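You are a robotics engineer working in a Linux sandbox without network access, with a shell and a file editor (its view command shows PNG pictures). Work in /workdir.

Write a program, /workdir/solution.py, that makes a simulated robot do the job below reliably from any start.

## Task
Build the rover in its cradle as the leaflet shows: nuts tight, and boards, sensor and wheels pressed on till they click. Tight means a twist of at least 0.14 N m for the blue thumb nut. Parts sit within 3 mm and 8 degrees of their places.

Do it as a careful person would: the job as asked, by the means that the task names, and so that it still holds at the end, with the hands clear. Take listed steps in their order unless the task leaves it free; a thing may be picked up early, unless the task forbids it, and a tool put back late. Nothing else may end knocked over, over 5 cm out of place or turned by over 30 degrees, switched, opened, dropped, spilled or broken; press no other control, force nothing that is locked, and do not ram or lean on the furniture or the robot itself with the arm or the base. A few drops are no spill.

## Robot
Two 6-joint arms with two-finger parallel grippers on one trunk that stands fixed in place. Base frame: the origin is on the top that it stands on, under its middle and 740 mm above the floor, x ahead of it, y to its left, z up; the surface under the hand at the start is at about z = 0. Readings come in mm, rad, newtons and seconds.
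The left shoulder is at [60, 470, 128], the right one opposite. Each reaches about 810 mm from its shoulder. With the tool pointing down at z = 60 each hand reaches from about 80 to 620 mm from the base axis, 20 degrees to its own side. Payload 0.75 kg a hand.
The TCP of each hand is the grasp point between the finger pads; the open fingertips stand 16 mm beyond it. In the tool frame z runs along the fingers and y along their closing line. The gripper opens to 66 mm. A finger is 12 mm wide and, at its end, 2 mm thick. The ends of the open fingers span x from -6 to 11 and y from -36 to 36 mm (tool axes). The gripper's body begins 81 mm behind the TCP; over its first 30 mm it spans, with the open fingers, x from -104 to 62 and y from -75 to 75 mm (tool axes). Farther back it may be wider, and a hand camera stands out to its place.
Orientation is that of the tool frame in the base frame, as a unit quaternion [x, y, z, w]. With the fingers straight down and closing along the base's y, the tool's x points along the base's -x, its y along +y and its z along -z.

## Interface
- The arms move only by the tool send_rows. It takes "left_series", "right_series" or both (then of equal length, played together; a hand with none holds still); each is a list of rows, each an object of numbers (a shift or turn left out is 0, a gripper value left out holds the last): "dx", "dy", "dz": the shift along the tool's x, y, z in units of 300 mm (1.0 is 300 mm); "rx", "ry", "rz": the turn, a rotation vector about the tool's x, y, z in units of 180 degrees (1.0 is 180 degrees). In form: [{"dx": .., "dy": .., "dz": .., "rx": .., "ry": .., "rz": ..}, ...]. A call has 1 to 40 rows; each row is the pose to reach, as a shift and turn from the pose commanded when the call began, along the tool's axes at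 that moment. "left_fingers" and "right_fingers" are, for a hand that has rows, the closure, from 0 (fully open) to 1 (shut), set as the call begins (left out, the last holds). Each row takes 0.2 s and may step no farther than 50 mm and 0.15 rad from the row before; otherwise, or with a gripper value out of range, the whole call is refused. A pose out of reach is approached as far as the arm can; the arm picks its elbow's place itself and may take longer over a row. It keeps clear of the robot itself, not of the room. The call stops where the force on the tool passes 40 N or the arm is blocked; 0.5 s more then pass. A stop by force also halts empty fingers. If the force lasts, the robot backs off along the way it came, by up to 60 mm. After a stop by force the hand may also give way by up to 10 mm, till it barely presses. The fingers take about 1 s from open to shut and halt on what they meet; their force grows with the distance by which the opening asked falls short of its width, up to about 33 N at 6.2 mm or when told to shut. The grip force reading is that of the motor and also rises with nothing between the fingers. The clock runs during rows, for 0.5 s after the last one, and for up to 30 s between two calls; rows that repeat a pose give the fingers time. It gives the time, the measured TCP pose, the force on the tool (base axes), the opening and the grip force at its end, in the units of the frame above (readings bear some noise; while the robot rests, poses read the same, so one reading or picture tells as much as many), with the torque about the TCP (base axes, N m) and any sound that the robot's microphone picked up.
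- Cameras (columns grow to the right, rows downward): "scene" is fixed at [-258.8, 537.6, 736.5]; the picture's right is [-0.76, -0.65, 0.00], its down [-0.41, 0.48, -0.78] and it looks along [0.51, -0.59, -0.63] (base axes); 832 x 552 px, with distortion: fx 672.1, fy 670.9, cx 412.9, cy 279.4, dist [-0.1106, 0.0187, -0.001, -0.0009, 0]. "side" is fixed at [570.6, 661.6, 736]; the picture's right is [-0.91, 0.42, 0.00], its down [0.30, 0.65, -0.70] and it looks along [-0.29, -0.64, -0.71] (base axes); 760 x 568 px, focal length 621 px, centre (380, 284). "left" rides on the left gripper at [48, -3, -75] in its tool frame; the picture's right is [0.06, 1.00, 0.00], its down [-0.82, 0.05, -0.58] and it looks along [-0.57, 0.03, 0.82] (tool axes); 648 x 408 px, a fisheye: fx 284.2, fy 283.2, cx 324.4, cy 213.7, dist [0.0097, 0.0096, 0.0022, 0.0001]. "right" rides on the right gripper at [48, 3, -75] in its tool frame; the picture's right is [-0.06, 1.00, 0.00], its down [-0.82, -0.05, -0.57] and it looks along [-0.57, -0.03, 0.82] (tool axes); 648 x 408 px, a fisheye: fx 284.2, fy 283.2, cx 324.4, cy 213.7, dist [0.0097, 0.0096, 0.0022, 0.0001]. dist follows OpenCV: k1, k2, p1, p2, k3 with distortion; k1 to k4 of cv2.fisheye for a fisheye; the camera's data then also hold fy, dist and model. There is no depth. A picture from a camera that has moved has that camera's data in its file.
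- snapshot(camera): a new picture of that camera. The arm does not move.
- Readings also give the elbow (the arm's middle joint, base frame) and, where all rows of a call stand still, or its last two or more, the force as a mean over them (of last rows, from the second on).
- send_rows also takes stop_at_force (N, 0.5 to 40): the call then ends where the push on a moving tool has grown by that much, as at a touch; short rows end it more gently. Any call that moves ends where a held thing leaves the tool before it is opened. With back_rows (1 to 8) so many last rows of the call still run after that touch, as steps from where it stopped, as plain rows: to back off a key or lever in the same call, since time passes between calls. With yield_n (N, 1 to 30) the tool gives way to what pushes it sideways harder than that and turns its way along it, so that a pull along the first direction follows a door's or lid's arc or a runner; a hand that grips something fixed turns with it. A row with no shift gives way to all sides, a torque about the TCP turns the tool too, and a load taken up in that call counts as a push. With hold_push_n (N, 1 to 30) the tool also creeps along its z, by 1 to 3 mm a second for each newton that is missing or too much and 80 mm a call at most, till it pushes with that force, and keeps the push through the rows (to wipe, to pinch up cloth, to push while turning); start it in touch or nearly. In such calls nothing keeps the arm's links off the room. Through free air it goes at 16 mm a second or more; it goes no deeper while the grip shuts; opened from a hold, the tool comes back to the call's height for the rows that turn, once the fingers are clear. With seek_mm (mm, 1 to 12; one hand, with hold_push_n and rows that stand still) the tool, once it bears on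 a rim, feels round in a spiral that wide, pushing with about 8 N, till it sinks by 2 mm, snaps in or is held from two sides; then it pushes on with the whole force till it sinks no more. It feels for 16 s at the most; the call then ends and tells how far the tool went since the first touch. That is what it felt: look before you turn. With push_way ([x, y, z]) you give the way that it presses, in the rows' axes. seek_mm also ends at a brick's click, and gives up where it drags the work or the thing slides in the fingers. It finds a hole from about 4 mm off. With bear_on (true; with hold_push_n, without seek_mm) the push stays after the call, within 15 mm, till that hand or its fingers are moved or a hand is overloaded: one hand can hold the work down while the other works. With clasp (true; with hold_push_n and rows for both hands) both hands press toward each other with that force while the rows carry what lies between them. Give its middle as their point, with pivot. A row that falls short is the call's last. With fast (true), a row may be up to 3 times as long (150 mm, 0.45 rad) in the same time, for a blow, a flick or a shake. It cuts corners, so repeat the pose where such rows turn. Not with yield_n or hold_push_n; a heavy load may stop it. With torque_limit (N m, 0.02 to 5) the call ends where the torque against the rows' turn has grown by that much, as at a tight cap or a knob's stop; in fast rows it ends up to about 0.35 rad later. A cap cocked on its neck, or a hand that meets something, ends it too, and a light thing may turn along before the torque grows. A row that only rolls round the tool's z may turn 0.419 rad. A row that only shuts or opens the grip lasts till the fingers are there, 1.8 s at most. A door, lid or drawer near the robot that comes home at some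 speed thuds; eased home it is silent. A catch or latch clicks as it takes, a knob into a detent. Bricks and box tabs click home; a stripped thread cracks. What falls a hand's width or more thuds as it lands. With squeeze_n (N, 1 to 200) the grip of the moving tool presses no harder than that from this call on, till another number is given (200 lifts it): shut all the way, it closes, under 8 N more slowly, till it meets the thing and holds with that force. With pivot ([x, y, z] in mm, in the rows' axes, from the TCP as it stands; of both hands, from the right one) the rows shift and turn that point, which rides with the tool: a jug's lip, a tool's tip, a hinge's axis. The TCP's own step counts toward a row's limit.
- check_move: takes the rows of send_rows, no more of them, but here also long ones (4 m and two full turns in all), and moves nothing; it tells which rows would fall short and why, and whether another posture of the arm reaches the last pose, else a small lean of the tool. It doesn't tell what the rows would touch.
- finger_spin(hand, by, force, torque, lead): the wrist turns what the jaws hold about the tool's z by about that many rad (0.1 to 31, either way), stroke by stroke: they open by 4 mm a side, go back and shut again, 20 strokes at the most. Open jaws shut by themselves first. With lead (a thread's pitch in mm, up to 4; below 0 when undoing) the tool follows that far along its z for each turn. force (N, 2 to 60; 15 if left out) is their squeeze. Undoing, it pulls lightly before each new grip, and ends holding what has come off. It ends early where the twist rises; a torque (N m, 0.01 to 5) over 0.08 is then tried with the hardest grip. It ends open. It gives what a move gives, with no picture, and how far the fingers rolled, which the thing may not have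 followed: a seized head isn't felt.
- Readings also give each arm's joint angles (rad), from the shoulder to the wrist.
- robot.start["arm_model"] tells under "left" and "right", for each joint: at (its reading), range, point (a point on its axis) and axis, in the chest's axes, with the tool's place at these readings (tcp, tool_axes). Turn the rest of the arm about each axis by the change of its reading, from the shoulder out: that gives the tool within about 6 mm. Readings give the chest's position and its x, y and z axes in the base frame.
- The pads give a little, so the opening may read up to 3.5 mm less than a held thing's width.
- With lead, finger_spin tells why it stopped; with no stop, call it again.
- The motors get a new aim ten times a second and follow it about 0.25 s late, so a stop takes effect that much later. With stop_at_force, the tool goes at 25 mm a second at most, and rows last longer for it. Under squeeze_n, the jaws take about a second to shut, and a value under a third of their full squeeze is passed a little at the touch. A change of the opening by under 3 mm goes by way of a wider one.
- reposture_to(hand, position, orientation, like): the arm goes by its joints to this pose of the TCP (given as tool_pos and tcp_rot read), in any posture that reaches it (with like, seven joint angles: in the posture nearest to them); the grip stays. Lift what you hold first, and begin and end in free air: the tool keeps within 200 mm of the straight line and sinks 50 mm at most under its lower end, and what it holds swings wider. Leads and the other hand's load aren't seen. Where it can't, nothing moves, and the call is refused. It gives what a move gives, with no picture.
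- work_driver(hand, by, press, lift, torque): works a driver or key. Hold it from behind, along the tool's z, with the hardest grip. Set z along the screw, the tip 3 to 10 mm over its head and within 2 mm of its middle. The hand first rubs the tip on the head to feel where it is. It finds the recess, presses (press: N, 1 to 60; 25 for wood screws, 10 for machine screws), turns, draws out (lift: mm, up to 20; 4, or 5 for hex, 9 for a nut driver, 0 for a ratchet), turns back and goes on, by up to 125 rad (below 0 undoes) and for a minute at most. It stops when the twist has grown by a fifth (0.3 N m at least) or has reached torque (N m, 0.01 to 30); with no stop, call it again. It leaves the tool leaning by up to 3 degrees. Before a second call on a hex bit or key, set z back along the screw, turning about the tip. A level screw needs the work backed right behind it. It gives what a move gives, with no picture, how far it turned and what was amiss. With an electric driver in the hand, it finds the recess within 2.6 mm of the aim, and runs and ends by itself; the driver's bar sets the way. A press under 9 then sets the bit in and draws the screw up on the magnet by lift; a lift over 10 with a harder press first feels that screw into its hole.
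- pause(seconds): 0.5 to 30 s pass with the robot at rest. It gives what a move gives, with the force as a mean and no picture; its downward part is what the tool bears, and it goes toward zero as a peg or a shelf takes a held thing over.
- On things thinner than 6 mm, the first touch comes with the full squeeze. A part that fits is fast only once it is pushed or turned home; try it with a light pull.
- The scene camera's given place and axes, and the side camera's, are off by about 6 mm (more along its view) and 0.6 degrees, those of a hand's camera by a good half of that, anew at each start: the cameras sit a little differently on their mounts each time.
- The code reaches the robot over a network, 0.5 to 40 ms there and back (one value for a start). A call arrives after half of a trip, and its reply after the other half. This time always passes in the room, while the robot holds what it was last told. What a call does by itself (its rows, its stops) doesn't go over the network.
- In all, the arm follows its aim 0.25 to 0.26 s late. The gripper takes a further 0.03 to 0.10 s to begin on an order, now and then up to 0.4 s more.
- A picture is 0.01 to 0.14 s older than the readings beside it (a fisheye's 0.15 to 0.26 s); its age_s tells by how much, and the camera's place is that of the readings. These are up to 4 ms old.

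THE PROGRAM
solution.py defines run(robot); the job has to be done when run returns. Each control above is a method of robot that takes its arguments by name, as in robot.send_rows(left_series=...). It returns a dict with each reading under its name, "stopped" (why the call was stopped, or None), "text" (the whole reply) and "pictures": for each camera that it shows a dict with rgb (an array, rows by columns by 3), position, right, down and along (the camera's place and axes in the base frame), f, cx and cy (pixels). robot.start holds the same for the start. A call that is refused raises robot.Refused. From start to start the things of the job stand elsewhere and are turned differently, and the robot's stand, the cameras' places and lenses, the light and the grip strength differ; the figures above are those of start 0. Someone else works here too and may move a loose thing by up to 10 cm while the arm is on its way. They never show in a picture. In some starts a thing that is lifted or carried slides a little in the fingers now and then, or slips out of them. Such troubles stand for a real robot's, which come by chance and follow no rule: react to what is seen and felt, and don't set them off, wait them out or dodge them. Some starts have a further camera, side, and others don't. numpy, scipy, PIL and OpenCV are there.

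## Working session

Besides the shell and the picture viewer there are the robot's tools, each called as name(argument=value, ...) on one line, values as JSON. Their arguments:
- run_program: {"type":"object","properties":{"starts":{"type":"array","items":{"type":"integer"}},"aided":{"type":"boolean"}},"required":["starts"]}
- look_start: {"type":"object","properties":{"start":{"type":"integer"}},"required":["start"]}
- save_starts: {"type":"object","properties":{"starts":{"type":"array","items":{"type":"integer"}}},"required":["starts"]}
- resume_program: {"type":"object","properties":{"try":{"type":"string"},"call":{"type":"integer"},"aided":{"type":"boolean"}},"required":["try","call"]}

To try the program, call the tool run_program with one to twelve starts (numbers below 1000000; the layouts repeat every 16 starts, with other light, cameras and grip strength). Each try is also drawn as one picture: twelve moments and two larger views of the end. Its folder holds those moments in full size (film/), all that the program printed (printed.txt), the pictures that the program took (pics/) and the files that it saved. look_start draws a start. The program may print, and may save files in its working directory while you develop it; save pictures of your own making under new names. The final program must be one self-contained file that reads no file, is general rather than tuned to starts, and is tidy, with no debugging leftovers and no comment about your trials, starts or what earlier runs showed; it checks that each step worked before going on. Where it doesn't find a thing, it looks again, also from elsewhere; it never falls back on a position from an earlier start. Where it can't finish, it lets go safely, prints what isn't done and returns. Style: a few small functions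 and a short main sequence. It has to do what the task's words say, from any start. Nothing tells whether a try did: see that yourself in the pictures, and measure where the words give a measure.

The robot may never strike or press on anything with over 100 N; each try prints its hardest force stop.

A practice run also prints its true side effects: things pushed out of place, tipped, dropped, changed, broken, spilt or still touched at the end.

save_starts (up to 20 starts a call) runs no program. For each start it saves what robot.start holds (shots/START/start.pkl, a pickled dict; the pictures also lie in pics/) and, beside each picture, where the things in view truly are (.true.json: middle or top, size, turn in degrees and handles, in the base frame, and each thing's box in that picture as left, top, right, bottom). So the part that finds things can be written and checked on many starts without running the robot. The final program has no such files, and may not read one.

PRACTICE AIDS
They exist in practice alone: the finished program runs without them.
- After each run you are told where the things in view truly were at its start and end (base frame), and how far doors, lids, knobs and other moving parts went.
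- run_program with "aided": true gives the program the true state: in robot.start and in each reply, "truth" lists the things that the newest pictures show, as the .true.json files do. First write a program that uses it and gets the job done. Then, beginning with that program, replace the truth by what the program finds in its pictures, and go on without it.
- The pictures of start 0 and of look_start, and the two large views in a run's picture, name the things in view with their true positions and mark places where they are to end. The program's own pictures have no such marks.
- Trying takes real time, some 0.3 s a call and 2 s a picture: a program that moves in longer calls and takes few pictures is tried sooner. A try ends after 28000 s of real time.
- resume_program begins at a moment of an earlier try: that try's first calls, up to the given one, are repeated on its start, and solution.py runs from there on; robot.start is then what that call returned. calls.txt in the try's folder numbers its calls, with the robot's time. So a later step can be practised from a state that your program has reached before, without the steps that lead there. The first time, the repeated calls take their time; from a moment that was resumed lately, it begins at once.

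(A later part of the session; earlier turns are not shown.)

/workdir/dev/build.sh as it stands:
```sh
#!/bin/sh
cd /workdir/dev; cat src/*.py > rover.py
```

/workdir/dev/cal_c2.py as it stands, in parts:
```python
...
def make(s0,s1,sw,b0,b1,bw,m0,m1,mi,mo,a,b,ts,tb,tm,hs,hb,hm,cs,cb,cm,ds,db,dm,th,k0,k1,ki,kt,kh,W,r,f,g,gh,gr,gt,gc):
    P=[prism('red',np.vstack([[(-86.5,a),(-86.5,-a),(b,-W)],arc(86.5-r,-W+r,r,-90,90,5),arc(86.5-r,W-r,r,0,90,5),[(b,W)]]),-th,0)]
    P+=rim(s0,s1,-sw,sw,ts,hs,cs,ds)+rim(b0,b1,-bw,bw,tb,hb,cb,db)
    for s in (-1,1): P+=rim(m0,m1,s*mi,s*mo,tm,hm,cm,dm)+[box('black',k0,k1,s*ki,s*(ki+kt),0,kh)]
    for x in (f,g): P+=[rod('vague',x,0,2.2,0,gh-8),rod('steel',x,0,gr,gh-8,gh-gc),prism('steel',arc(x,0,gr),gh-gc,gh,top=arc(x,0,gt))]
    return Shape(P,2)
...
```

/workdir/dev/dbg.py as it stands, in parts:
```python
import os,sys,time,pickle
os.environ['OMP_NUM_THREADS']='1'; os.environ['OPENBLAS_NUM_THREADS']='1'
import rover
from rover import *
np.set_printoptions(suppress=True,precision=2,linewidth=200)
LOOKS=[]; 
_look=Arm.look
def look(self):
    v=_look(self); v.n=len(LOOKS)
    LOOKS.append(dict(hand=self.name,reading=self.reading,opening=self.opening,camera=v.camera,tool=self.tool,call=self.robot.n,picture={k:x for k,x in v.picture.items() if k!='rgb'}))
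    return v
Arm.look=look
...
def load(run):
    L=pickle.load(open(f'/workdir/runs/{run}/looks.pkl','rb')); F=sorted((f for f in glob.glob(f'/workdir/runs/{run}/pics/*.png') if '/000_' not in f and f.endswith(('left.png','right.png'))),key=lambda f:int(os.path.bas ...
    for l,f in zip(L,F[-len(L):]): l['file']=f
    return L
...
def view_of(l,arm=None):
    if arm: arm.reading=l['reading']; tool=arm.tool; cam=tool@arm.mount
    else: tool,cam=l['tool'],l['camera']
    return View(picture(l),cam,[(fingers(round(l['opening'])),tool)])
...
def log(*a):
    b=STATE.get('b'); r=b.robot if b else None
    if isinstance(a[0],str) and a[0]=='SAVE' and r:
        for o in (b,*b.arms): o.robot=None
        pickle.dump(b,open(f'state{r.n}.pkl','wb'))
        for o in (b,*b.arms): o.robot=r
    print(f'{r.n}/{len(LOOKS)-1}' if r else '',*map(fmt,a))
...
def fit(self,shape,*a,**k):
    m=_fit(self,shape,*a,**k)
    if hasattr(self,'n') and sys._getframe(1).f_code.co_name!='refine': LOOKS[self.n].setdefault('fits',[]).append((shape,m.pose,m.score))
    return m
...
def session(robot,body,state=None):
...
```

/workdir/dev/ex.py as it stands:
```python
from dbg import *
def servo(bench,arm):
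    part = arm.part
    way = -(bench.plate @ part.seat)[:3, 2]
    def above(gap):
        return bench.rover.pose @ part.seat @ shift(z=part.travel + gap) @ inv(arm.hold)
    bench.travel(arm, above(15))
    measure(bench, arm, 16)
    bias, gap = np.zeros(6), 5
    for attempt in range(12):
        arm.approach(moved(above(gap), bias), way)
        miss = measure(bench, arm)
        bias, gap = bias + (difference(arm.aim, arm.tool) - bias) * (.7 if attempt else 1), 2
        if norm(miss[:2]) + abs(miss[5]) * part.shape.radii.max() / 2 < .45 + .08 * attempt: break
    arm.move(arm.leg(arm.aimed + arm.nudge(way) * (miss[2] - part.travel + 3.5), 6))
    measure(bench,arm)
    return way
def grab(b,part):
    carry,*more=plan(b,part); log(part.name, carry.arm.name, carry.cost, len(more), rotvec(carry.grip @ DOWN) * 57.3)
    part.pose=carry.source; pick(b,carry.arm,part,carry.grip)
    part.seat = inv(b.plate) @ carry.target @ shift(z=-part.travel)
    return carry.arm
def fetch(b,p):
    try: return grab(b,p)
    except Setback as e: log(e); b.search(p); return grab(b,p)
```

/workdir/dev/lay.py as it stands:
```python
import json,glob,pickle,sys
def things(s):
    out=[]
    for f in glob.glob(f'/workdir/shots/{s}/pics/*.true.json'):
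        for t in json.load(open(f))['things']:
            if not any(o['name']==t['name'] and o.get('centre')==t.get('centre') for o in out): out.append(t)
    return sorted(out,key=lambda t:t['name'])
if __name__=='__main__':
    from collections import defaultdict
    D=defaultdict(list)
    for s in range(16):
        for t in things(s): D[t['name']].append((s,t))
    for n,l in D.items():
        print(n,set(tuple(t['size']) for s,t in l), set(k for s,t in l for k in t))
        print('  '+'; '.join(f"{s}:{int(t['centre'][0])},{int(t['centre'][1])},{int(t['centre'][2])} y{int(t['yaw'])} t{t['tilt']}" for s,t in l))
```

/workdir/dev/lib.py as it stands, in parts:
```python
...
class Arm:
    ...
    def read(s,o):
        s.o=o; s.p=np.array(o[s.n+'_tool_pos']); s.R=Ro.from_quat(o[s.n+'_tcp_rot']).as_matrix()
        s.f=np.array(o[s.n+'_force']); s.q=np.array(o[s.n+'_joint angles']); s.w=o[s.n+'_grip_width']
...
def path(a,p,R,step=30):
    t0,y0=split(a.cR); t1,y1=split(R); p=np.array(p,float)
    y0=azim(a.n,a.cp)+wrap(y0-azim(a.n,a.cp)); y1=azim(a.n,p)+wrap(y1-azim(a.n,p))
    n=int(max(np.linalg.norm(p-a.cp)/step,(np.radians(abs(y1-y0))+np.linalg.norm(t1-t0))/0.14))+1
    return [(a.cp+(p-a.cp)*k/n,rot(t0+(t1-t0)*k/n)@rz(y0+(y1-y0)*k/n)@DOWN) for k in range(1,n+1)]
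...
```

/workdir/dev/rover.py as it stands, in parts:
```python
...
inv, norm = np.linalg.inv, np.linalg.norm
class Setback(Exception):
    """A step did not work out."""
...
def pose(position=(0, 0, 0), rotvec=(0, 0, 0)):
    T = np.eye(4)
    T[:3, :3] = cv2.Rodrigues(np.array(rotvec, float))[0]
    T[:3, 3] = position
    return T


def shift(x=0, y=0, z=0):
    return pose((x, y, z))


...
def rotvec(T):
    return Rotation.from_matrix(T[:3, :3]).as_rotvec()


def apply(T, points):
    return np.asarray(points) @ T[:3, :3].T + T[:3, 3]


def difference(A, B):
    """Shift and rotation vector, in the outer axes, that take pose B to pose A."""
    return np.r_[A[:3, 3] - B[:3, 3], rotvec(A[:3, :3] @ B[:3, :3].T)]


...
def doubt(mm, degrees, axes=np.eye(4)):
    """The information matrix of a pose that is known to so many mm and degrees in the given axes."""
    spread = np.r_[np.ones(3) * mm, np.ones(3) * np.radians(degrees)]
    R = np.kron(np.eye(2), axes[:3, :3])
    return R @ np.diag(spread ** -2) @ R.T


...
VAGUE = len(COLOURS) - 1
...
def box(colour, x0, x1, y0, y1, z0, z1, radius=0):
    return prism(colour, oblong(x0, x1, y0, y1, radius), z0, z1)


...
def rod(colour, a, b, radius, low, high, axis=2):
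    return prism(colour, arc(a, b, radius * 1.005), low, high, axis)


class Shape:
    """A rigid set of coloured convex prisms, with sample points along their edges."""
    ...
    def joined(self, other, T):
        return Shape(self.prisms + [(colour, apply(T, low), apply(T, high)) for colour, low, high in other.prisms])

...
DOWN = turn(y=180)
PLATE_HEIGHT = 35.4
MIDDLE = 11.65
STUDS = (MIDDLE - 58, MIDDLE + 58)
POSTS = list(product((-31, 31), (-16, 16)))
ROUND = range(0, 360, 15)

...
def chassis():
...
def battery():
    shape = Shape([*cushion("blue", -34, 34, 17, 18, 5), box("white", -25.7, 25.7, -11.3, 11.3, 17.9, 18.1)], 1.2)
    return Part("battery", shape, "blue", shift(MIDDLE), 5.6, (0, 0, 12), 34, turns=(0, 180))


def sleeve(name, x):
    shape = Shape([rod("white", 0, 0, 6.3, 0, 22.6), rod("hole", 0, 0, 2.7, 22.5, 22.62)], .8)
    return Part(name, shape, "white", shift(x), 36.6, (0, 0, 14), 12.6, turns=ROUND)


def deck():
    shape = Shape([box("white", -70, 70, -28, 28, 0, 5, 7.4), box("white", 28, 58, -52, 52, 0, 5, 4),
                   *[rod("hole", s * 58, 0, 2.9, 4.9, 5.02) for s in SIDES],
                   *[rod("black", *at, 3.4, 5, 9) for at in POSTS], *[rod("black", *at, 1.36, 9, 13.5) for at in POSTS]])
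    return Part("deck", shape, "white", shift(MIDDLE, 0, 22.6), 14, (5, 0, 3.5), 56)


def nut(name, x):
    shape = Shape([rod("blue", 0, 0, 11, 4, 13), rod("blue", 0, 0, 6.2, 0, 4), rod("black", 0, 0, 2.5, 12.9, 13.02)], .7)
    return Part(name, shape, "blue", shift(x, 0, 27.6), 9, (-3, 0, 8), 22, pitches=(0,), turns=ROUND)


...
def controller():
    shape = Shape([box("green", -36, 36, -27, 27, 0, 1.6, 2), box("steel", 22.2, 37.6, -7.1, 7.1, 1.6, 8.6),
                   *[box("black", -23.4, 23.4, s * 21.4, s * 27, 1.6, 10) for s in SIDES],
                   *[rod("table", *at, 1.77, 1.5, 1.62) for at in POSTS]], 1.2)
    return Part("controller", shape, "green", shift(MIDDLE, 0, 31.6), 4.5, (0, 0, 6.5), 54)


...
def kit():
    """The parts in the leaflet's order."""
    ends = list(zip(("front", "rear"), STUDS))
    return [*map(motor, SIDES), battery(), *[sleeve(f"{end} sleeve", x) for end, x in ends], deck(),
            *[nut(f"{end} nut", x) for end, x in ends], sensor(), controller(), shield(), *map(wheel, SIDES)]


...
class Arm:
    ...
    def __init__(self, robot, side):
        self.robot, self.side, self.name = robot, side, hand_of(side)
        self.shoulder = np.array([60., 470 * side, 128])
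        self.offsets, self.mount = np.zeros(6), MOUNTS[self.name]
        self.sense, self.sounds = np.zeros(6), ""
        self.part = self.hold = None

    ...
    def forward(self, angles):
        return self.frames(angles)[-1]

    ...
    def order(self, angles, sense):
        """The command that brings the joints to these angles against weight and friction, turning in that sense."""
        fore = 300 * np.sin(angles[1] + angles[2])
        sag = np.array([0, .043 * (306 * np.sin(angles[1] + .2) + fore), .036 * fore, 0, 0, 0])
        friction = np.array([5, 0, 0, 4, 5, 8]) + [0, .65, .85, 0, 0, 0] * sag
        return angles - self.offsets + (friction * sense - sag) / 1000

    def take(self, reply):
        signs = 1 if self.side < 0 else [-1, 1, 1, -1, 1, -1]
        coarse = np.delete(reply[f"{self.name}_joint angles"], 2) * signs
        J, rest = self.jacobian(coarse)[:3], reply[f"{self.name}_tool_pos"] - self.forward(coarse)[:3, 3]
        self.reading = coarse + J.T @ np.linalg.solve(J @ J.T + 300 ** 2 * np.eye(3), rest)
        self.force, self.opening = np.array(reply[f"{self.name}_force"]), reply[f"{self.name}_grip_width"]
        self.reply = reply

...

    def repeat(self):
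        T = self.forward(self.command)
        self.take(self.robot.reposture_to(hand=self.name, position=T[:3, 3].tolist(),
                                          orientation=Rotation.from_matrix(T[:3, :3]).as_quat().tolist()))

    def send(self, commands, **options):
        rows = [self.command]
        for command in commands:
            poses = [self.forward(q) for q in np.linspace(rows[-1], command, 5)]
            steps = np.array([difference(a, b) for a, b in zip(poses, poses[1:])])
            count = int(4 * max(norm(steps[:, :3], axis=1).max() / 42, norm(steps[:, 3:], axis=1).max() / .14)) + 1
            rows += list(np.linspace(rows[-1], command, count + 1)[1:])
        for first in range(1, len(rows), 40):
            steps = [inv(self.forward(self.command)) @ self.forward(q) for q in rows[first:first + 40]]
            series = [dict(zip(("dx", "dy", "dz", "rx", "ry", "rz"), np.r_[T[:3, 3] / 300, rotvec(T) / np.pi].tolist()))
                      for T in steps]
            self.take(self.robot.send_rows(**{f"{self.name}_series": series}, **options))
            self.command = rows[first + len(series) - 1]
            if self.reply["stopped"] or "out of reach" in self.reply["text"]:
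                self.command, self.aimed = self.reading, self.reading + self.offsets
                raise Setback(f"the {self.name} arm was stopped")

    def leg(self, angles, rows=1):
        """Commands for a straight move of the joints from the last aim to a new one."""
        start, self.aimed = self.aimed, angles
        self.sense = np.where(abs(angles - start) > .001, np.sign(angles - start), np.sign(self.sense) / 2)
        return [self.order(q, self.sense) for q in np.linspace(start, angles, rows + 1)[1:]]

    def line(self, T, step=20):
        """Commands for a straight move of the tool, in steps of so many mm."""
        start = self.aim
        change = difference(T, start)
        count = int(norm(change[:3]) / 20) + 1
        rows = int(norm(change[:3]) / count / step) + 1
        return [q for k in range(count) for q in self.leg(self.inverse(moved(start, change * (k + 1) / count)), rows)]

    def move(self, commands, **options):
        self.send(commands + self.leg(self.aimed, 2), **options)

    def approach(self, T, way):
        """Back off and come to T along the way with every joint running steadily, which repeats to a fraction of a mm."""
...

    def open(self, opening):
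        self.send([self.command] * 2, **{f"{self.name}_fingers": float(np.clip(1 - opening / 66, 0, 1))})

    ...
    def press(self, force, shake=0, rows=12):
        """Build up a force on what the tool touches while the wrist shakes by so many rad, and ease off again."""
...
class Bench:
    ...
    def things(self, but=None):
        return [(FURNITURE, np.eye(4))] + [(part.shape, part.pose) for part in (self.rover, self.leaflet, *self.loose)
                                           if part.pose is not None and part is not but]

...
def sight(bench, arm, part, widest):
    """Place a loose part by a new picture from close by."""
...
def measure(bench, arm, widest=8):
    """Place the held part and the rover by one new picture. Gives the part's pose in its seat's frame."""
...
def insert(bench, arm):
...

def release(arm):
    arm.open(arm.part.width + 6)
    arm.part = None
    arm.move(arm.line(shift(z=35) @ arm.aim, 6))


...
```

View /workdir/dev/m.png

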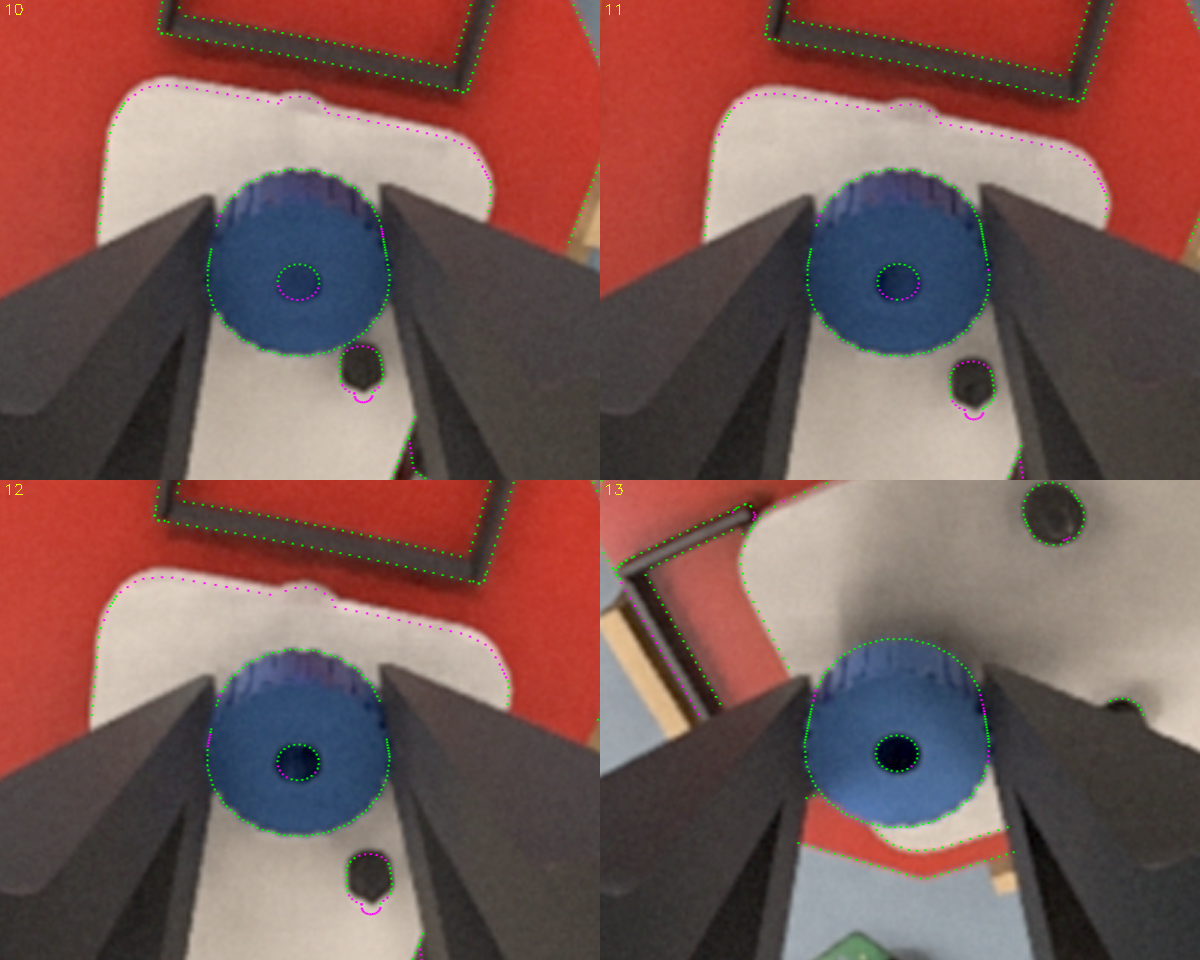

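```bash
cd /workdir; cat > solution.py <<'E'
import sys; sys.path.insert(0,'/workdir/dev')
from ex import *
def see(b,a,p):
    v=a.look(); m=v.fit(p.shape,p.pose,doubt(2,2),b.things(p),8); p.pose=m.pose; r=v.fit(b.rover.shape,b.rover.pose,doubt(2,.3),b.things(b.rover),8)
    log(difference(inv(r.pose@p.seat)@m.pose,np.eye(4)),m.score,inv(a.tool)[:3]@m.pose[:,3],a.robot.t,[(t['centre'],t['yaw'],t['foot_top_z']) for t in a.robot.truth if 'nut' in t['name'] and t['centre'][2]>30])
def body(b):
    p=b.loose[0]; a=b.arms[0]; see(b,a,p)
    for k in range(7):
        a.open(32); a.move(a.leg(np.r_[a.aimed[:5],-2.8])); see(b,a,p)
        a.send([a.command]*2,right_fingers=1,squeeze_n=10); s=f"w {a.opening} {a.reply['right_gripper_force']}:"
        for q in np.linspace(-2.8,2.8,7)[1:]:
            a.send(a.leg(np.r_[a.aimed[:5],q])); s+=f" {1000*(a.command[5]-a.reading[5]):.0f}/{a.reply['right_torque'][2]}/{a.force[2]}"
        print(s,a.reply['right_gripper_force'])
        if k==2: log('SAVE')
def run(robot): session(robot,body,('020_start3',287))
E
```

```text
(no output)
```

resume_program(try="020_start3", call=287, aided=true)

```text
start 3: the program ran to its end; ended at 704 s after 77 calls; force stops 0; side effects: rv nut1 is still touched; picture: runs/021_start3/film.png
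truly, at the start (base frame, mm): gear motor middle [236.0, 207.0, 11.0], turned -150.0 degrees; spacer sleeve middle [113.0, -226.0, 11.0], turned -28.0 degrees; gear motor middle [86.0, -98.0, 11.0], turned 31.0 degrees; spacer sleeve middle [302.0, -129.0, 11.0], turned -116.0 degrees; battery pack middle [397.0, 116.0, 9.0], turned -107.0 degrees; rover deck middle [400.0, 319.0, 19.0], turned -81.0 degrees; rover wheel middle [340.0, 185.0, 27.0], turned 0.0 degrees; blue thumb nut middle [26.0, -352.0, 7.0], turned 151.0 degrees; rover wheel middle [340.0, -205.0, 27.0], turned 0.0 degrees; blue thumb nut middle [184.0, -248.0, 7.0], turned -61.0 degrees; rover controller board middle [180.0, -145.0, 5.0], turned -158.0 degrees; motor shield middle [280.0, -371.0, 10.0], turned -132.0 degrees; distance sensor middle [379.0, -301.0, 14.0], turned 35.0 degrees; rover chassis middle [289.0, -10.0, 45.0], turned -90.0 degrees; rover leaflet middle [602.0, 6.0, 133.0], turned -91.0 degrees
truly, at the end (base frame, mm): gear motor middle [328.0, 39.0, 45.0], turned 172.0 degrees; gear motor middle [327.0, -60.0, 45.0], turned 2.0 degrees; rover deck middle [299.0, -10.0, 63.0], turned -91.0 degrees; rover wheel middle [340.0, 185.0, 27.0], turned 0.0 degrees; blue thumb nut middle [26.0, -352.0, 7.0], turned 151.0 degrees; rover wheel middle [340.0, -205.0, 27.0], turned 0.0 degrees; blue thumb nut middle [242.0, -10.0, 68.0], turned 174.0 degrees; rover controller board middle [180.0, -145.0, 5.0], turned -158.0 degrees; motor shield middle [280.0, -371.0, 10.0], turned -132.0 degrees; distance sensor middle [379.0, -301.0, 14.0], turned 35.0 degrees; rover chassis middle [288.0, -10.0, 45.0], turned -91.0 degrees; rover leaflet middle [602.0, 6.0, 133.0], turned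 -91.0 degrees
```

```bash
cd /workdir; cat runs/021_start3/log.txt; tail -2 runs/020_start3/calls.txt
```

```text
288/0 [1.3 -0.3 1.6 -0.3 0.4 0.5] 0.94 [-0.4 -0.1 20.7] 0 [([242.0, -11.0, 73.0], -178.0, [66.0, 79.0])]
291/1 [-0.5 -0.7 3.2 0.0 0.5 0.3] 0.99 [-2.5 -0.6 19.4] 542.70 [([242.0, -10.0, 73.0], -178.0, [66.0, 79.0])]
w 20.7 9.0: 13/0.1/-0.6 14/0.13/-0.3 8/0.08/-0.2 10/0.1/-0.4 11/0.14/-0.7 9/0.12/0.5 8.6
302/2 [-0.4 -0.6 2.5 0.2 0.4 -0.0] 1.00 [-1.2 -0.3 19.7] 567.30 [([242.0, -10.0, 72.0], -137.0, [66.0, 79.0])]
w 21.5 9.0: 10/0.11/1.1 9/0.14/0.1 10/0.1/-0.6 14/0.13/-0.3 11/0.1/2.1 9/0.1/1.0 8.9
313/3 [-0.3 -0.5 1.9 0.5 0.2 0.4] 0.97 [-1.6 -0.5 20.0] 592.10 [([242.0, -10.0, 71.0], -99.0, [65.0, 78.0])]
w 21.5 9.0: 13/0.13/3.2 11/0.12/-0.3 10/0.14/1.7 9/0.12/2.6 11/0.15/-0.1 11/0.12/0.8 8.9
320/3 SAVE
324/4 [-0.3 -0.5 1.2 0.4 0.2 0.6] 1.00 [-1.0 -0.7 20.4] 616.70 [([242.0, -10.0, 71.0], -57.0, [64.0, 77.0])]
w 20.7 9.0: 13/0.12/1.9 11/0.09/2.0 10/0.19/1.5 9/0.1/1.5 10/0.13/0.6 11/0.12/1.5 8.8
335/5 [-0.4 -0.6 0.4 0.3 0.7 -0.0] 0.98 [-1.3 -0.8 21.2] 641.00 [([242.0, -10.0, 70.0], -17.0, [63.0, 76.0])]
w 21.5 9.0: 12/0.12/2.3 9/0.12/3.4 12/0.1/0.1 12/0.12/0.5 6/0.1/0.7 11/0.13/0.2 8.8
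346/6 [-0.4 -0.6 -0.2 0.3 0.8 -0.6] 0.97 [-1.3 -0.2 21.9] 665.60 [([242.0, -10.0, 69.0], 22.0, [63.0, 76.0])]
w 21.5 9.1: 10/0.12/2.5 13/0.07/0.1 10/0.13/1.8 10/0.1/1.8 11/0.13/0.8 4/0.15/-0.3 9.9
357/7 [-0.7 -0.6 -1.1 0.1 1.3 -1.3] 1.00 [-2.1 0.1 22.7] 690.30 [([242.0, -10.0, 69.0], 70.0, [62.0, 75.0])]
w 21.1 8.6: 6/0.11/1.4 7/0.08/1.5 10/0.13/0.0 7/0.09/1.3 11/0.1/-0.7 11/0.19/1.8 9.0
real 161 cpu 3
288 578.8 s finger_spin
289 578.8 s snapshot
```

```bash
cd /workdir; python3 - <<'E'
s=open('/workdir/solution.py').read()
i=s.index('def see'); j=s.index('def body')
open('/workdir/dev/ex.py','a').write(s[i:j])
open('/workdir/solution.py','w').write(s[:i]+'''def body(b):
    p=b.loose[0]; a=b.arms[0]
    a.open(32); a.move(a.leg(np.r_[a.aimed[:5],-1])); see(b,a,p); q=-1
    for sq,dq,n in((10,.1,14),(20,.03,14),(200,.03,30)):
        a.send([a.command]*2,right_fingers=1,squeeze_n=sq); s=f"w {a.opening} {a.reply['right_gripper_force']}:"
        for _ in range(n):
            q+=dq; a.send(a.leg(np.r_[a.aimed[:5],q])); s+=f" {1000*(a.command[5]-a.reading[5]):.0f}/{a.reply['right_torque'][2]}"
        print(s,a.reply['right_gripper_force']); see(b,a,p); print([t['yaw'] for t in a.robot.truth if 'chassis' in t['name']])
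def run(robot): session(robot,body,('021_start3',320))
''')
E
```

```text
(no output)
```

resume_program(try="021_start3", call=364, aided=true)

```text
start 3: the program ran to its end; ended at 759 s after 67 calls; force stops 0; side effects: rv nut1 is still touched; picture: runs/022_start3/film.png
truly, at the start (base frame, mm): gear motor middle [236.0, 207.0, 11.0], turned -150.0 degrees; spacer sleeve middle [113.0, -226.0, 11.0], turned -28.0 degrees; gear motor middle [86.0, -98.0, 11.0], turned 31.0 degrees; spacer sleeve middle [302.0, -129.0, 11.0], turned -116.0 degrees; battery pack middle [397.0, 116.0, 9.0], turned -107.0 degrees; rover deck middle [400.0, 319.0, 19.0], turned -81.0 degrees; rover wheel middle [340.0, 185.0, 27.0], turned 0.0 degrees; blue thumb nut middle [26.0, -352.0, 7.0], turned 151.0 degrees; rover wheel middle [340.0, -205.0, 27.0], turned 0.0 degrees; blue thumb nut middle [184.0, -248.0, 7.0], turned -61.0 degrees; rover controller board middle [180.0, -145.0, 5.0], turned -158.0 degrees; motor shield middle [280.0, -371.0, 10.0], turned -132.0 degrees; distance sensor middle [379.0, -301.0, 14.0], turned 35.0 degrees; rover chassis middle [289.0, -10.0, 45.0], turned -90.0 degrees; rover leaflet middle [602.0, 6.0, 133.0], turned -91.0 degrees
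truly, at the end (base frame, mm): gear motor middle [328.0, 39.0, 46.0], turned -77.0 degrees; gear motor middle [328.0, -60.0, 45.0], turned 103.0 degrees; spacer sleeve middle [242.0, -11.0, 46.0], turned -114.0 degrees; battery pack middle [300.0, -10.0, 43.0], turned -90.0 degrees; rover deck middle [300.0, -11.0, 64.0], turned -90.0 degrees; rover wheel middle [340.0, 185.0, 27.0], turned 0.0 degrees; blue thumb nut middle [26.0, -352.0, 7.0], turned 151.0 degrees; rover wheel middle [340.0, -205.0, 27.0], turned 0.0 degrees; blue thumb nut middle [243.0, -11.0, 68.0], turned 130.0 degrees; rover controller board middle [180.0, -145.0, 5.0], turned -158.0 degrees; motor shield middle [280.0, -371.0, 10.0], turned -132.0 degrees; distance sensor middle [379.0, -301.0, 14.0], turned 35.0 degrees; rover chassis middle [289.0, -11.0, 45.0], turned -90.0 degrees; rover leaflet middle [602.0, 6.0, 133.0], turned -91.0 degrees
```

```bash
cd /workdir; cat runs/022_start3/log.txt
```

```text
323/0 [-0.0 0.7 -1.6 0.3 0.8 0.5] 0.98 [-1.1 0.3 23.2] 711.60 [([242.0, -10.0, 68.0], 173.0, [62.0, 75.0])]
w 21.1 9.2: 12/0.17 13/0.17 14/0.13 7/0.11 11/0.19 12/0.24 7/0.22 16/0.26 13/0.24 8/0.07 11/0.14 13/0.19 13/0.19 7/0.15 8.8
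339/1 [1.1 0.9 -3.3 0.4 0.6 2.0] 0.91 [-4.4 0.2 24.2] 723.80 [([242.0, -10.0, 68.0], 167.0, [62.0, 75.0])]
[-91.0]
w 20.7 18.8: 11/0.27 11/0.27 4/0.15 14/0.23 14/0.24 12/0.2 15/0.25 11/0.2 17/0.28 5/0.28 12/0.27 7/0.11 10/0.25 17/0.31 18.3
355/2 [1.7 0.2 -3.7 0.2 0.0 1.0] 0.88 [-8.2 0.1 24.6] 736.10 [([242.0, -9.0, 68.0], 158.0, [62.0, 75.0])]
[-91.0]
w 19.6 33.4: 15/0.32 11/0.34 16/0.33 11/0.35 18/0.38 17/0.38 17/0.38 16/0.43 18/0.41 18/0.42 19/0.46 17/0.44 19/0.51 18/0.48 20/0.5 19/0.59 22/0.61 9/0.17 13/0.23 9/0.19 8/0.21 10/0.18 5/0.25 9/0.14 9/0.37 1/0.1 3/0.1 5/0.11 7/0.15 2/0.11 23.4
387/3 [1.2 -1.4 -3.7 0.3 -0.1 -0.2] 0.93 [-11.9 0.1 24.5] 759.40 [([243.0, -11.0, 68.0], 130.0, [62.0, 75.0])]
[-90.0]
real 67 cpu 2
```

```bash
cd /workdir; cat > solution.py <<'E'
import sys; sys.path.insert(0,'/workdir/dev')
from ex import *
def centre(b,a,p,q,x):
    a.open(34); a.move(a.leg(np.r_[a.aimed[:5],q])); see(b,a,p)
    for _ in range(2):
        a.move(a.line(pose(p.pose[:3,3]-apply(a.tool,(x,0,19)))@a.aim,1)); see(b,a,p)
def body(b):
    p=b.loose[0]; a=b.arms[0]; q=-2
    for tq in(.14,.2,.3,.45,.7):
        centre(b,a,p,q,2)
        a.send([a.command]*2,right_fingers=1,squeeze_n=200); print(a.reply['right_torque'],a.reading); r0=a.reading
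        try: a.send(a.leg(a.aimed+[0,0,0,0,0,1.2],39),torque_limit=tq)
        except Setback: pass
        print(tq,a.reply['right_torque'],1000*(a.reading-r0),a.force)
        a.take(a.robot.send_rows(right_series=[{'dx':0}]*3)); print(a.reply['right_torque'],1000*(a.reading-r0),a.force)
        a.open(34);  print(a.reply['right_torque'],1000*(a.reading-r0),a.force)
        a.aimed=a.reading+a.offsets; a.command=a.order(a.aimed,0); a.repeat(); see(b,a,p)
def run(robot): session(robot,body,('021_start3',320))
E
```

```text
(no output)
```

resume_program(try="021_start3", call=364, aided=true)

```text
start 3: the program ran to its end; ended at 805 s after 65 calls; force stops 0; side effects: none; picture: runs/023_start3/film.png
truly, at the start (base frame, mm): gear motor middle [236.0, 207.0, 11.0], turned -150.0 degrees; spacer sleeve middle [113.0, -226.0, 11.0], turned -28.0 degrees; gear motor middle [86.0, -98.0, 11.0], turned 31.0 degrees; spacer sleeve middle [302.0, -129.0, 11.0], turned -116.0 degrees; battery pack middle [397.0, 116.0, 9.0], turned -107.0 degrees; rover deck middle [400.0, 319.0, 19.0], turned -81.0 degrees; rover wheel middle [340.0, 185.0, 27.0], turned 0.0 degrees; blue thumb nut middle [26.0, -352.0, 7.0], turned 151.0 degrees; rover wheel middle [340.0, -205.0, 27.0], turned 0.0 degrees; blue thumb nut middle [184.0, -248.0, 7.0], turned -61.0 degrees; rover controller board middle [180.0, -145.0, 5.0], turned -158.0 degrees; motor shield middle [280.0, -371.0, 10.0], turned -132.0 degrees; distance sensor middle [379.0, -301.0, 14.0], turned 35.0 degrees; rover chassis middle [289.0, -10.0, 45.0], turned -90.0 degrees; rover leaflet middle [602.0, 6.0, 133.0], turned -91.0 degrees
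truly, at the end (base frame, mm): gear motor middle [328.0, 39.0, 45.0], turned 180.0 degrees; gear motor middle [328.0, -60.0, 45.0], turned 9.0 degrees; spacer sleeve middle [242.0, -11.0, 45.0], turned -114.0 degrees; battery pack middle [300.0, -10.0, 43.0], turned -90.0 degrees; rover deck middle [300.0, -11.0, 63.0], turned -90.0 degrees; rover wheel middle [340.0, 185.0, 27.0], turned 0.0 degrees; blue thumb nut middle [26.0, -352.0, 7.0], turned 151.0 degrees; rover wheel middle [340.0, -205.0, 27.0], turned 0.0 degrees; blue thumb nut middle [242.0, -10.0, 68.0], turned 139.0 degrees; rover controller board middle [180.0, -145.0, 5.0], turned -158.0 degrees; motor shield middle [280.0, -371.0, 10.0], turned -132.0 degrees; distance sensor middle [379.0, -301.0, 14.0], turned 35.0 degrees; rover chassis middle [289.0, -10.0, 45.0], turned -90.0 degrees; rover leaflet middle [602.0, 6.0, 133.0], turned -91.0 degrees
```

```bash
cd /workdir; cat runs/023_start3/log.txt
```

```text
323/0 [-0.7 0.2 -1.9 0.1 0.9 0.1] 1.00 [-0.9 -1.0 23.3] 713.00 [([242.0, -10.0, 68.0], 173.0, [62.0, 75.0])]
325/1 [-0.8 0.1 -1.8 -0.2 1.6 -0.6] 0.96 [1.3 -0.2 18.7] 715.30 [([242.0, -10.0, 68.0], 173.0, [62.0, 75.0])]
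327/2 [-1.0 0.1 -2.0 -0.1 2.0 -1.5] 0.93 [1.7 -0.0 18.9] 716.50 [([242.0, -10.0, 68.0], 173.0, [62.0, 75.0])]
[0.24, 0.0, 0.04] [ 1.18  0.54  1.27  0.04  1.36 -2.02]
  ! 329 send_rows {'stopped': 'stopped in row 13 (right hand): the torque grew by the amount asked; the commanded pose is now the measured one'}
0.14 [0.02, 0.07, -0.14] [  1.87   0.55  -0.53  -4.04  -4.21 363.  ] [-0.4  0.4  0.2]
[-0.01, 0.04, -0.12] [  1.87   0.55  -0.53  -4.04  -4.21 363.  ] [-0.4  1.3 -0.1]
[-0.05, 0.07, -0.01] [  2.21   0.56  -0.49  -3.91  -2.19 354.  ] [-0.6 -1.7 -0.3]
333/3 [-0.7 0.5 -1.8 0.4 1.8 -0.9] 0.95 [2.4 -1.1 18.8] 727.30 [([242.0, -10.0, 68.0], 153.0, [61.0, 75.0])]
336/4 [-1.0 0.3 -2.1 0.8 1.8 0.5] 0.98 [1.7 0.9 18.7] 729.90 [([242.0, -10.0, 68.0], 153.0, [61.0, 75.0])]
338/5 [-1.0 0.4 -2.2 1.1 1.8 1.3] 0.97 [1.4 0.7 19.8] 731.40 [([242.0, -10.0, 68.0], 153.0, [61.0, 75.0])]
340/6 [-1.0 0.3 -2.1 0.9 2.1 2.0] 0.96 [2.0 -0.3 18.0] 732.90 [([242.0, -10.0, 68.0], 153.0, [61.0, 75.0])]
[0.09, -0.02, -0.09] [ 1.19  0.54  1.29  0.03  1.35 -2.03]
  ! 342 send_rows {'stopped': 'stopped in row 11 (right hand): the torque grew by the amount asked; the commanded pose is now the measured one'}
0.2 [-0.09, 0.18, -0.04] [  7.14  -0.16  -1.67   0.05   0.35 307.  ] [ 0.5  1.  -0.6]
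[-0.14, 0.13, -0.02] [  7.4   -0.04  -1.63  -0.84   0.32 307.  ] [-0.4  0.6 -0.4]
[0.01, 0.05, 0.01] [  7.44  -0.19  -1.53   0.17   2.48 300.  ] [-0.6 -0.9 -0.2]
346/7 [-0.7 0.7 -2.0 1.5 1.7 2.2] 0.95 [5.8 -1.6 18.6] 741.50 [([242.0, -10.0, 68.0], 153.0, [61.0, 75.0])]
349/8 [-0.9 0.4 -2.1 1.4 2.1 2.2] 0.96 [5.1 1.2 18.9] 744.00 [([242.0, -10.0, 68.0], 153.0, [61.0, 75.0])]
351/9 [-0.9 0.3 -2.0 1.2 2.1 2.3] 0.99 [2.1 0.8 19.6] 745.90 [([242.0, -10.0, 68.0], 153.0, [61.0, 75.0])]
353/10 [-1.0 0.3 -2.2 0.9 2.2 2.5] 0.99 [2.5 0.3 19.3] 747.40 [([242.0, -10.0, 68.0], 153.0, [61.0, 75.0])]
[0.17, 0.11, 0.0] [ 1.19  0.53  1.29  0.03  1.35 -2.04]
  ! 355 send_rows {'stopped': 'stopped in row 16 (right hand): the torque grew by the amount asked; the commanded pose is now the measured one'}
0.3 [-0.12, 0.2, -0.06] [  3.56  -1.09   0.4    1.21 -11.11 464.  ] [-0.3  1.1  0.2]
[-0.14, 0.13, -0.05] [  3.51  -1.     0.55   1.19 -11.04 464.  ] [-0.5  1.6  0.1]
[-0.13, -0.04, -0.07] [  3.28  -0.78   0.72   3.1  -18.   457.  ] [2.2 4.5 0.9]
359/11 [-0.8 0.6 -2.1 0.3 2.2 2.2] 0.95 [4.6 1.2 19.9] 758.20 [([242.0, -10.0, 68.0], 147.0, [61.0, 74.0])]
362/12 [-1.0 0.2 -2.2 0.0 2.3 0.9] 0.92 [3.1 4.3 20.2] 761.00 [([242.0, -10.0, 68.0], 147.0, [61.0, 74.0])]
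364/13 [-1.0 0.4 -2.2 0.3 2.3 -0.1] 0.95 [1.7 -1.3 18.8] 763.10 [([242.0, -10.0, 68.0], 147.0, [61.0, 74.0])]
366/14 [-1.0 0.4 -2.1 0.2 2.4 -1.0] 0.98 [1.2 0.8 19.1] 764.50 [([242.0, -10.0, 68.0], 147.0, [61.0, 74.0])]
[-0.13, 0.04, 0.08] [ 1.19  0.53  1.3   0.03  1.32 -2.03]
0.45 [-0.03, 0.07, 0.44] [   6.66   -0.3    -4.77    1.86  -15.68 1187.  ] [1.9 5.1 0.1]
[0.24, 0.04, 0.23] [   7.05   -0.42   -4.87    0.02  -15.69 1194.  ] [ 1.9  3.5 -1.1]
[-0.06, 0.07, 0.06] [   6.85   -0.35   -5.01    2.94   -1.85 1196.  ] [0.7 3.9 1.5]
372/15 [0.2 1.0 -1.9 0.4 1.4 -1.6] 0.88 [5.2 -3.9 20.9] 781.80 [([242.0, -10.0, 68.0], 142.0, [61.0, 74.0])]
375/16 [-0.9 0.3 -2.1 -0.0 2.2 -2.1] 0.95 [4.5 4.5 21.6] 785.60 [([242.0, -10.0, 68.0], 142.0, [61.0, 74.0])]
377/17 [-0.9 0.3 -2.0 0.1 2.2 -2.6] 0.92 [2.4 0.3 18.3] 788.00 [([242.0, -10.0, 68.0], 142.0, [61.0, 74.0])]
379/18 [-1.0 0.3 -2.2 -0.3 2.4 -3.7] 0.96 [2.7 -0.8 18.7] 789.20 [([242.0, -10.0, 68.0], 142.0, [61.0, 74.0])]
[0.03, -0.06, -0.07] [ 1.19  0.52  1.32  0.03  1.31 -2.04]
0.7 [0.38, -0.1, 0.18] [  10.56   -5.94  -11.71    4.82  -14.28 1202.  ] [ 0.2  9.  -0.6]
[0.42, -0.09, 0.14] [  10.56   -6.06  -11.76    4.82  -14.25 1202.  ] [ 2.7 10.1 -0.1]
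[0.06, -0.01, 0.01] [  12.67   -5.85  -11.61    1.25  -16.23 1204.  ] [0.5 1.1 0.1]
385/19 [0.3 0.8 -1.8 -0.3 1.0 -3.7] 0.88 [10.2 -2.5 25.3] 805.10 [([242.0, -10.0, 68.0], 139.0, [61.0, 74.0])]
real 104 cpu 4
```

```bash
cd /workdir/dev; cat > sc.py <<'E'
from dbg import *
CH=chassis().shape
def test(run,idx,make,seat,vals):
    L=load(run); V=[]
    for i in idx:
        v=view_of(L[i]); (s0,T0,_),(s1,T1,_)=L[i]['fits'][-2:]
        rest=Shape([(VAGUE,a,b) for _,a,b in s1.prisms[len(CH.prisms):]]+[box('black',0,1,0,1,-3,-2)],.5)
        r=v.fit(CH,T1,doubt(3,1),[(s0,T0),(rest,T1)],5); V.append((v,r.pose,s1,T0))
    for x in vals:
        sh=make(*x); out=[]
        for v,R,s1,T0 in V:
            g=T0.copy(); m=v.fit(sh,g,doubt(5,.5),[(s1,R)],5); m=v.fit(sh,m.pose,doubt(5,.5),[(s1,R)],3)
            d=m.pose[:3,3]-(R@seat)[:3,3]; out.append(np.r_[d[:3],m.score])
        print(x,np.array(out).round(1).tolist(),np.mean(out,0))
if __name__=='__main__':
    test('018_start3',[76,89],lambda R,h,r:Shape([rod("white",0,0,R,0,h),rod("vague",0,0,r,h-.1,h+.02)],.8),shift(0),[(6.3,22.6,2.7),(6.4,22.5,2.7),(6.5,22.5,2.7),(6.5,22,2.7),(6.25,22.5,2.7)])
    N=lambda R,z,r:Shape([rod("blue",0,0,R,z,13),rod("blue",0,0,6.2,0,z),rod("black",0,0,r,12.9,13.02)],.7)
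    test('023_start3',[0,3,6,10],N,shift(STUDS[0],0,27.5),[(11,4,2.5),(10.8,4,2.5),(10.7,4,2.5),(10.8,3,2.5),(10.8,5,2.5)])
    test('022_start3',[0],N,shift(STUDS[0],0,27.5),[(11,4,2.5),(10.8,4,2.5),(10.7,4,2.5),(10.8,3,2.5),(10.8,5,2.5)])
E
python3 sc.py; python3 - <<'E'
import json,glob
for s in (0,3):
  for t in json.load(open(glob.glob(f'/workdir/shots/{s}/pics/000_scene.true.json')[0])):
    if isinstance(t,dict): print(t['name'],t['foot_top_z'],end='; ')
E
```

```text
(6.3, 22.6, 2.7) [[-48.1, 0.0, 2.0, 0.7], [67.9, -0.6, 2.4, 0.6]] [ 9.9  -0.27  2.23  0.68]
(6.4, 22.5, 2.7) [[-47.6, -0.0, 1.2, 0.7], [68.5, -0.6, 1.2, 0.6]] [10.44 -0.31  1.16  0.68]
(6.5, 22.5, 2.7) [[-47.1, -0.0, 0.1, 0.8], [69.1, -0.7, -0.1, 0.7]] [11.01 -0.36  0.01  0.71]
(6.5, 22, 2.7) [[-47.4, 0.0, 1.0, 0.7], [69.2, -0.7, -0.2, 0.6]] [10.88 -0.33  0.36  0.68]
(6.25, 22.5, 2.7) [[-48.4, 0.1, 2.7, 0.7], [67.5, -0.5, 3.2, 0.6]] [ 9.56 -0.24  2.98  0.66]
(11, 4, 2.5) [[-1.0, -0.2, -1.8, 1.0], [-1.1, 0.0, -1.7, 0.9], [-1.2, -0.3, -1.8, 1.0], [-1.3, -0.2, -2.0, 1.0]] [-1.15 -0.17 -1.83  0.97]
(10.8, 4, 2.5) [[-0.1, -0.2, -0.3, 1.0], [-0.3, -0.3, -0.2, 0.9], [-0.4, -0.2, -0.4, 1.0], [-0.4, -0.2, -0.4, 1.0]] [-0.3  -0.24 -0.33  0.97]
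(10.7, 4, 2.5) [[0.3, -0.2, 0.4, 1.0], [0.1, -0.4, 0.5, 1.0], [0.1, -0.2, 0.4, 1.0], [-0.0, -0.2, 0.3, 1.0]] [ 0.11 -0.28  0.41  0.98]
(10.8, 3, 2.5) [[-0.7, -0.2, -1.0, 1.0], [-0.7, -0.2, -0.8, 1.0], [-0.8, -0.3, -0.9, 1.0], [-0.9, -0.2, -0.9, 1.0]] [-0.77 -0.22 -0.91  0.97]
(10.8, 5, 2.5) [[0.4, -0.2, 0.3, 1.0], [0.1, -0.4, 0.3, 0.9], [0.1, -0.2, 0.1, 0.9], [0.0, -0.2, 0.1, 1.0]] [ 0.15 -0.28  0.21  0.96]
(11, 4, 2.5) [[-1.0, 0.7, -2.4, 1.0]] [-0.99  0.68 -2.45  0.97]
(10.8, 4, 2.5) [[-0.5, -0.1, -0.9, 1.0]] [-0.51 -0.06 -0.89  0.99]
(10.7, 4, 2.5) [[-0.3, -0.4, -0.1, 1.0]] [-0.27 -0.44 -0.1   0.99]
(10.8, 3, 2.5) [[-0.8, 0.3, -1.5, 0.9]] [-0.81  0.34 -1.52  0.93]
(10.8, 5, 2.5) [[-0.2, -0.5, -0.3, 1.0]] [-0.21 -0.48 -0.27  0.98]
```

```bash
cd /workdir; python3 - <<'E'
def sub(p,*pairs):
    p='/workdir/dev/src/'+p; s=open(p).read()
    for a,b in zip(pairs[::2],pairs[1::2]):
        assert s.count(a)==1,(a,s.count(a)); s=s.replace(a,b)
    open(p,'w').write(s)
import inspect
open('/workdir/dev/ed.py','w').write('''import os
def sub(p,*pairs):
    p='/workdir/dev/src/'+[f for f in os.listdir('/workdir/dev/src') if f.startswith(str(p))][0]; s=open(p).read()
    for a,b in zip(pairs[::2],pairs[1::2]):
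        assert s.count(a)==1,(a,s.count(a)); s=s.replace(a,b)
    open(p,'w').write(s); os.system('/workdir/dev/build.sh')
def between(p,a,b,new):
    p='/workdir/dev/src/'+[f for f in os.listdir('/workdir/dev/src') if f.startswith(str(p))][0]; s=open(p).read()
    i=s.index(a); j=s.index(b,i+1) if b else len(s)
    open(p,'w').write(s[:i]+new+s[j:]); os.system('/workdir/dev/build.sh')
''')
E
cd dev; python3 - <<'E'
from ed import *
sub(3,'PLATE_HEIGHT = 35.4','PLATE_HEIGHT = 34',
'rod("white", 0, 0, 6.3, 0, 22.6), rod("hole", 0, 0, 2.7, 22.5, 22.62)','rod("white", 0, 0, 6.5, 0, 22.5), rod("hole", 0, 0, 2.8, 22.4, 22.52)',
'(0, 0, 14), 12.6','(0, 0, 14), 13','shift(MIDDLE, 0, 22.6)','shift(MIDDLE, 0, 22.5)',
'rod("blue", 0, 0, 11, 4, 13)','rod("blue", 0, 0, 10.75, 4, 13)','shift(x, 0, 27.6), 9, (-3, 0, 8), 22','shift(x, 0, 27.5 + THREAD), 4.2, (-1.5, 0, 7.5), 22',
'ROUND = range','THREAD = 4.9    # how far a nut runs down its stud\nROUND = range',
'-25.7, 25.7, -11.3, 11.3','-25.45, 25.45, -11.2, 11.2','shift(MIDDLE, 0, 31.6)','shift(MIDDLE, 0, 31.5)')
between(4,'    def repeat(self):','    def leg(','''    def repeat(self):
        T = self.forward(self.command)
        self.take(self.robot.reposture_to(hand=self.name, position=T[:3, 3].tolist(),
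                                          orientation=Rotation.from_matrix(T[:3, :3]).as_quat().tolist(),
                                          like=np.insert(self.command * self.signs, 2, 0).tolist()))

    def settle(self):
        """Take up a known command again after a stop."""
        self.aimed = self.reading + self.offsets
        self.command = self.order(self.aimed, 0)
        self.repeat()

    def send(self, commands, **options):
        rows = [self.command]
        for command in commands:
            poses = [self.forward(q) for q in np.linspace(rows[-1], command, 5)]
            steps = np.array([difference(a, b) for a, b in zip(poses, poses[1:])])
            count = int(4 * max(norm(steps[:, :3], axis=1).max() / 42, norm(steps[:, 3:], axis=1).max() / .14)) + 1
            rows += list(np.linspace(rows[-1], command, count + 1)[1:])
        for first in range(1, len(rows), 40):
            steps = [inv(self.forward(self.command)) @ self.forward(q) for q in rows[first:first + 40]]
            series = [dict(zip(("dx", "dy", "dz", "rx", "ry", "rz"), np.r_[T[:3, 3] / 300, rotvec(T) / np.pi].tolist()))
                      for T in steps]
            self.take(self.robot.send_rows(**{f"{self.name}_series": series}, **options))
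            self.command = rows[first + len(series) - 1]
            if self.reply["stopped"] or "out of reach" in self.reply["text"]:
                self.command, self.aimed = self.reading, self.reading + self.offsets
                raise Setback(f"the {self.name} arm was stopped")

    def roll(self, angle, rows=1):
        return self.leg(np.r_[self.aimed[:5], angle + self.offsets[5]], rows)

    def twist(self, angle, torque):
        """Roll the wrist to this angle, unless that takes more than the torque. Tells whether it did."""
        try:
            self.send(self.roll(angle, 39), torque_limit=torque)
        except Setback:
            if "torque" not in str(self.reply["stopped"]):
                raise
            return True
        return False

''')
sub(4,'''        signs = 1 if self.side < 0 else [-1, 1, 1, -1, 1, -1]
        coarse = np.delete(reply[f"{self.name}_joint angles"], 2) * signs''','''        coarse = np.delete(reply[f"{self.name}_joint angles"], 2) * self.signs''',
'''        self.offsets, self.mount = np.zeros''','''        self.signs = np.array([-side, 1, 1, -side, 1, -side])
        self.offsets, self.mount = np.zeros''',
'''    def open(self, opening):
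        self.send([self.command] * 2, **{''','''    def open(self, opening, squeeze=200):
        self.send([self.command] * 2, squeeze_n=squeeze, **{''')
sub(7,'def release(arm):','''def regrip(bench, arm, nut, angle, squeeze):
    """Let go of a nut on its stud, roll the wrist back and grip it again. Gives its height above the thread's start."""
    arm.open(nut.width + 11)
    arm.settle()
    arm.move(arm.roll(angle))
    for _ in range(3):
        sight(bench, arm, nut, 8)
        error = nut.pose[:3, 3] - apply(arm.tool, (1.5, 0, 19))
        log("regrip", error)
        if norm(error) < 1.5:
            break
        arm.move(arm.line(pose(error) @ arm.aim, 1))
    arm.open(0, squeeze)


def tighten(bench, arm):
    nut = arm.part
    for stroke in range(14):
        regrip(bench, arm, nut, -2.7, 20)
        if arm.twist(2.7, .12):
            break
    for torque in (.28, .24, .2):
        regrip(bench, arm, nut, 0, 200)
        if arm.twist(1.2, torque):
            break
    arm.open(nut.width + 11)
    arm.settle()
    nut.seat = nut.seat @ shift(z=-THREAD)


def release(arm):''')
E
cat >> ex.py <<'E'
def refresh(b):
    K={p.name:p for p in kit()}
    for p in b.loose:
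        for k in ('shape','seat','travel','handle','width','pitches'): setattr(p,k,getattr(K[p.name],k))
    for a in b.arms: a.signs=np.array([-a.side,1,1,-a.side,1,-a.side])
def done(b,a,p):
    release(a); b.loose.remove(p); b.rover.shape=b.rover.shape.joined(p.shape,p.seat); a.look(); log('SAVE')
def tr(b,n): return [(t['centre'],t['yaw'],t['tilt'],t['foot_top_z']) for t in b.robot.truth if n in t['name'] and t['centre'][2]>30]
E
cat > ../solution.py <<'E'
import sys; sys.path.insert(0,'/workdir/dev')
from ex import *
def body(b):
    refresh(b)
    for p in b.loose[:2]:
        a=fetch(b,p); insert(b,a); tighten(b,a); done(b,a,p); log(tr(b,'nut'))
    for p in b.loose[:3]:
        a=fetch(b,p); log('SAVE'); way=servo(b,a); log(tr(b,p.name))
        for f in (5,10,15,20,25):
            a.press(f*way,.012); measure(b,a); log(f,tr(b,p.name))
        done(b,a,p)
def run(robot): session(robot,body,('018_start3',254))
E
```

```text
(no output)
```

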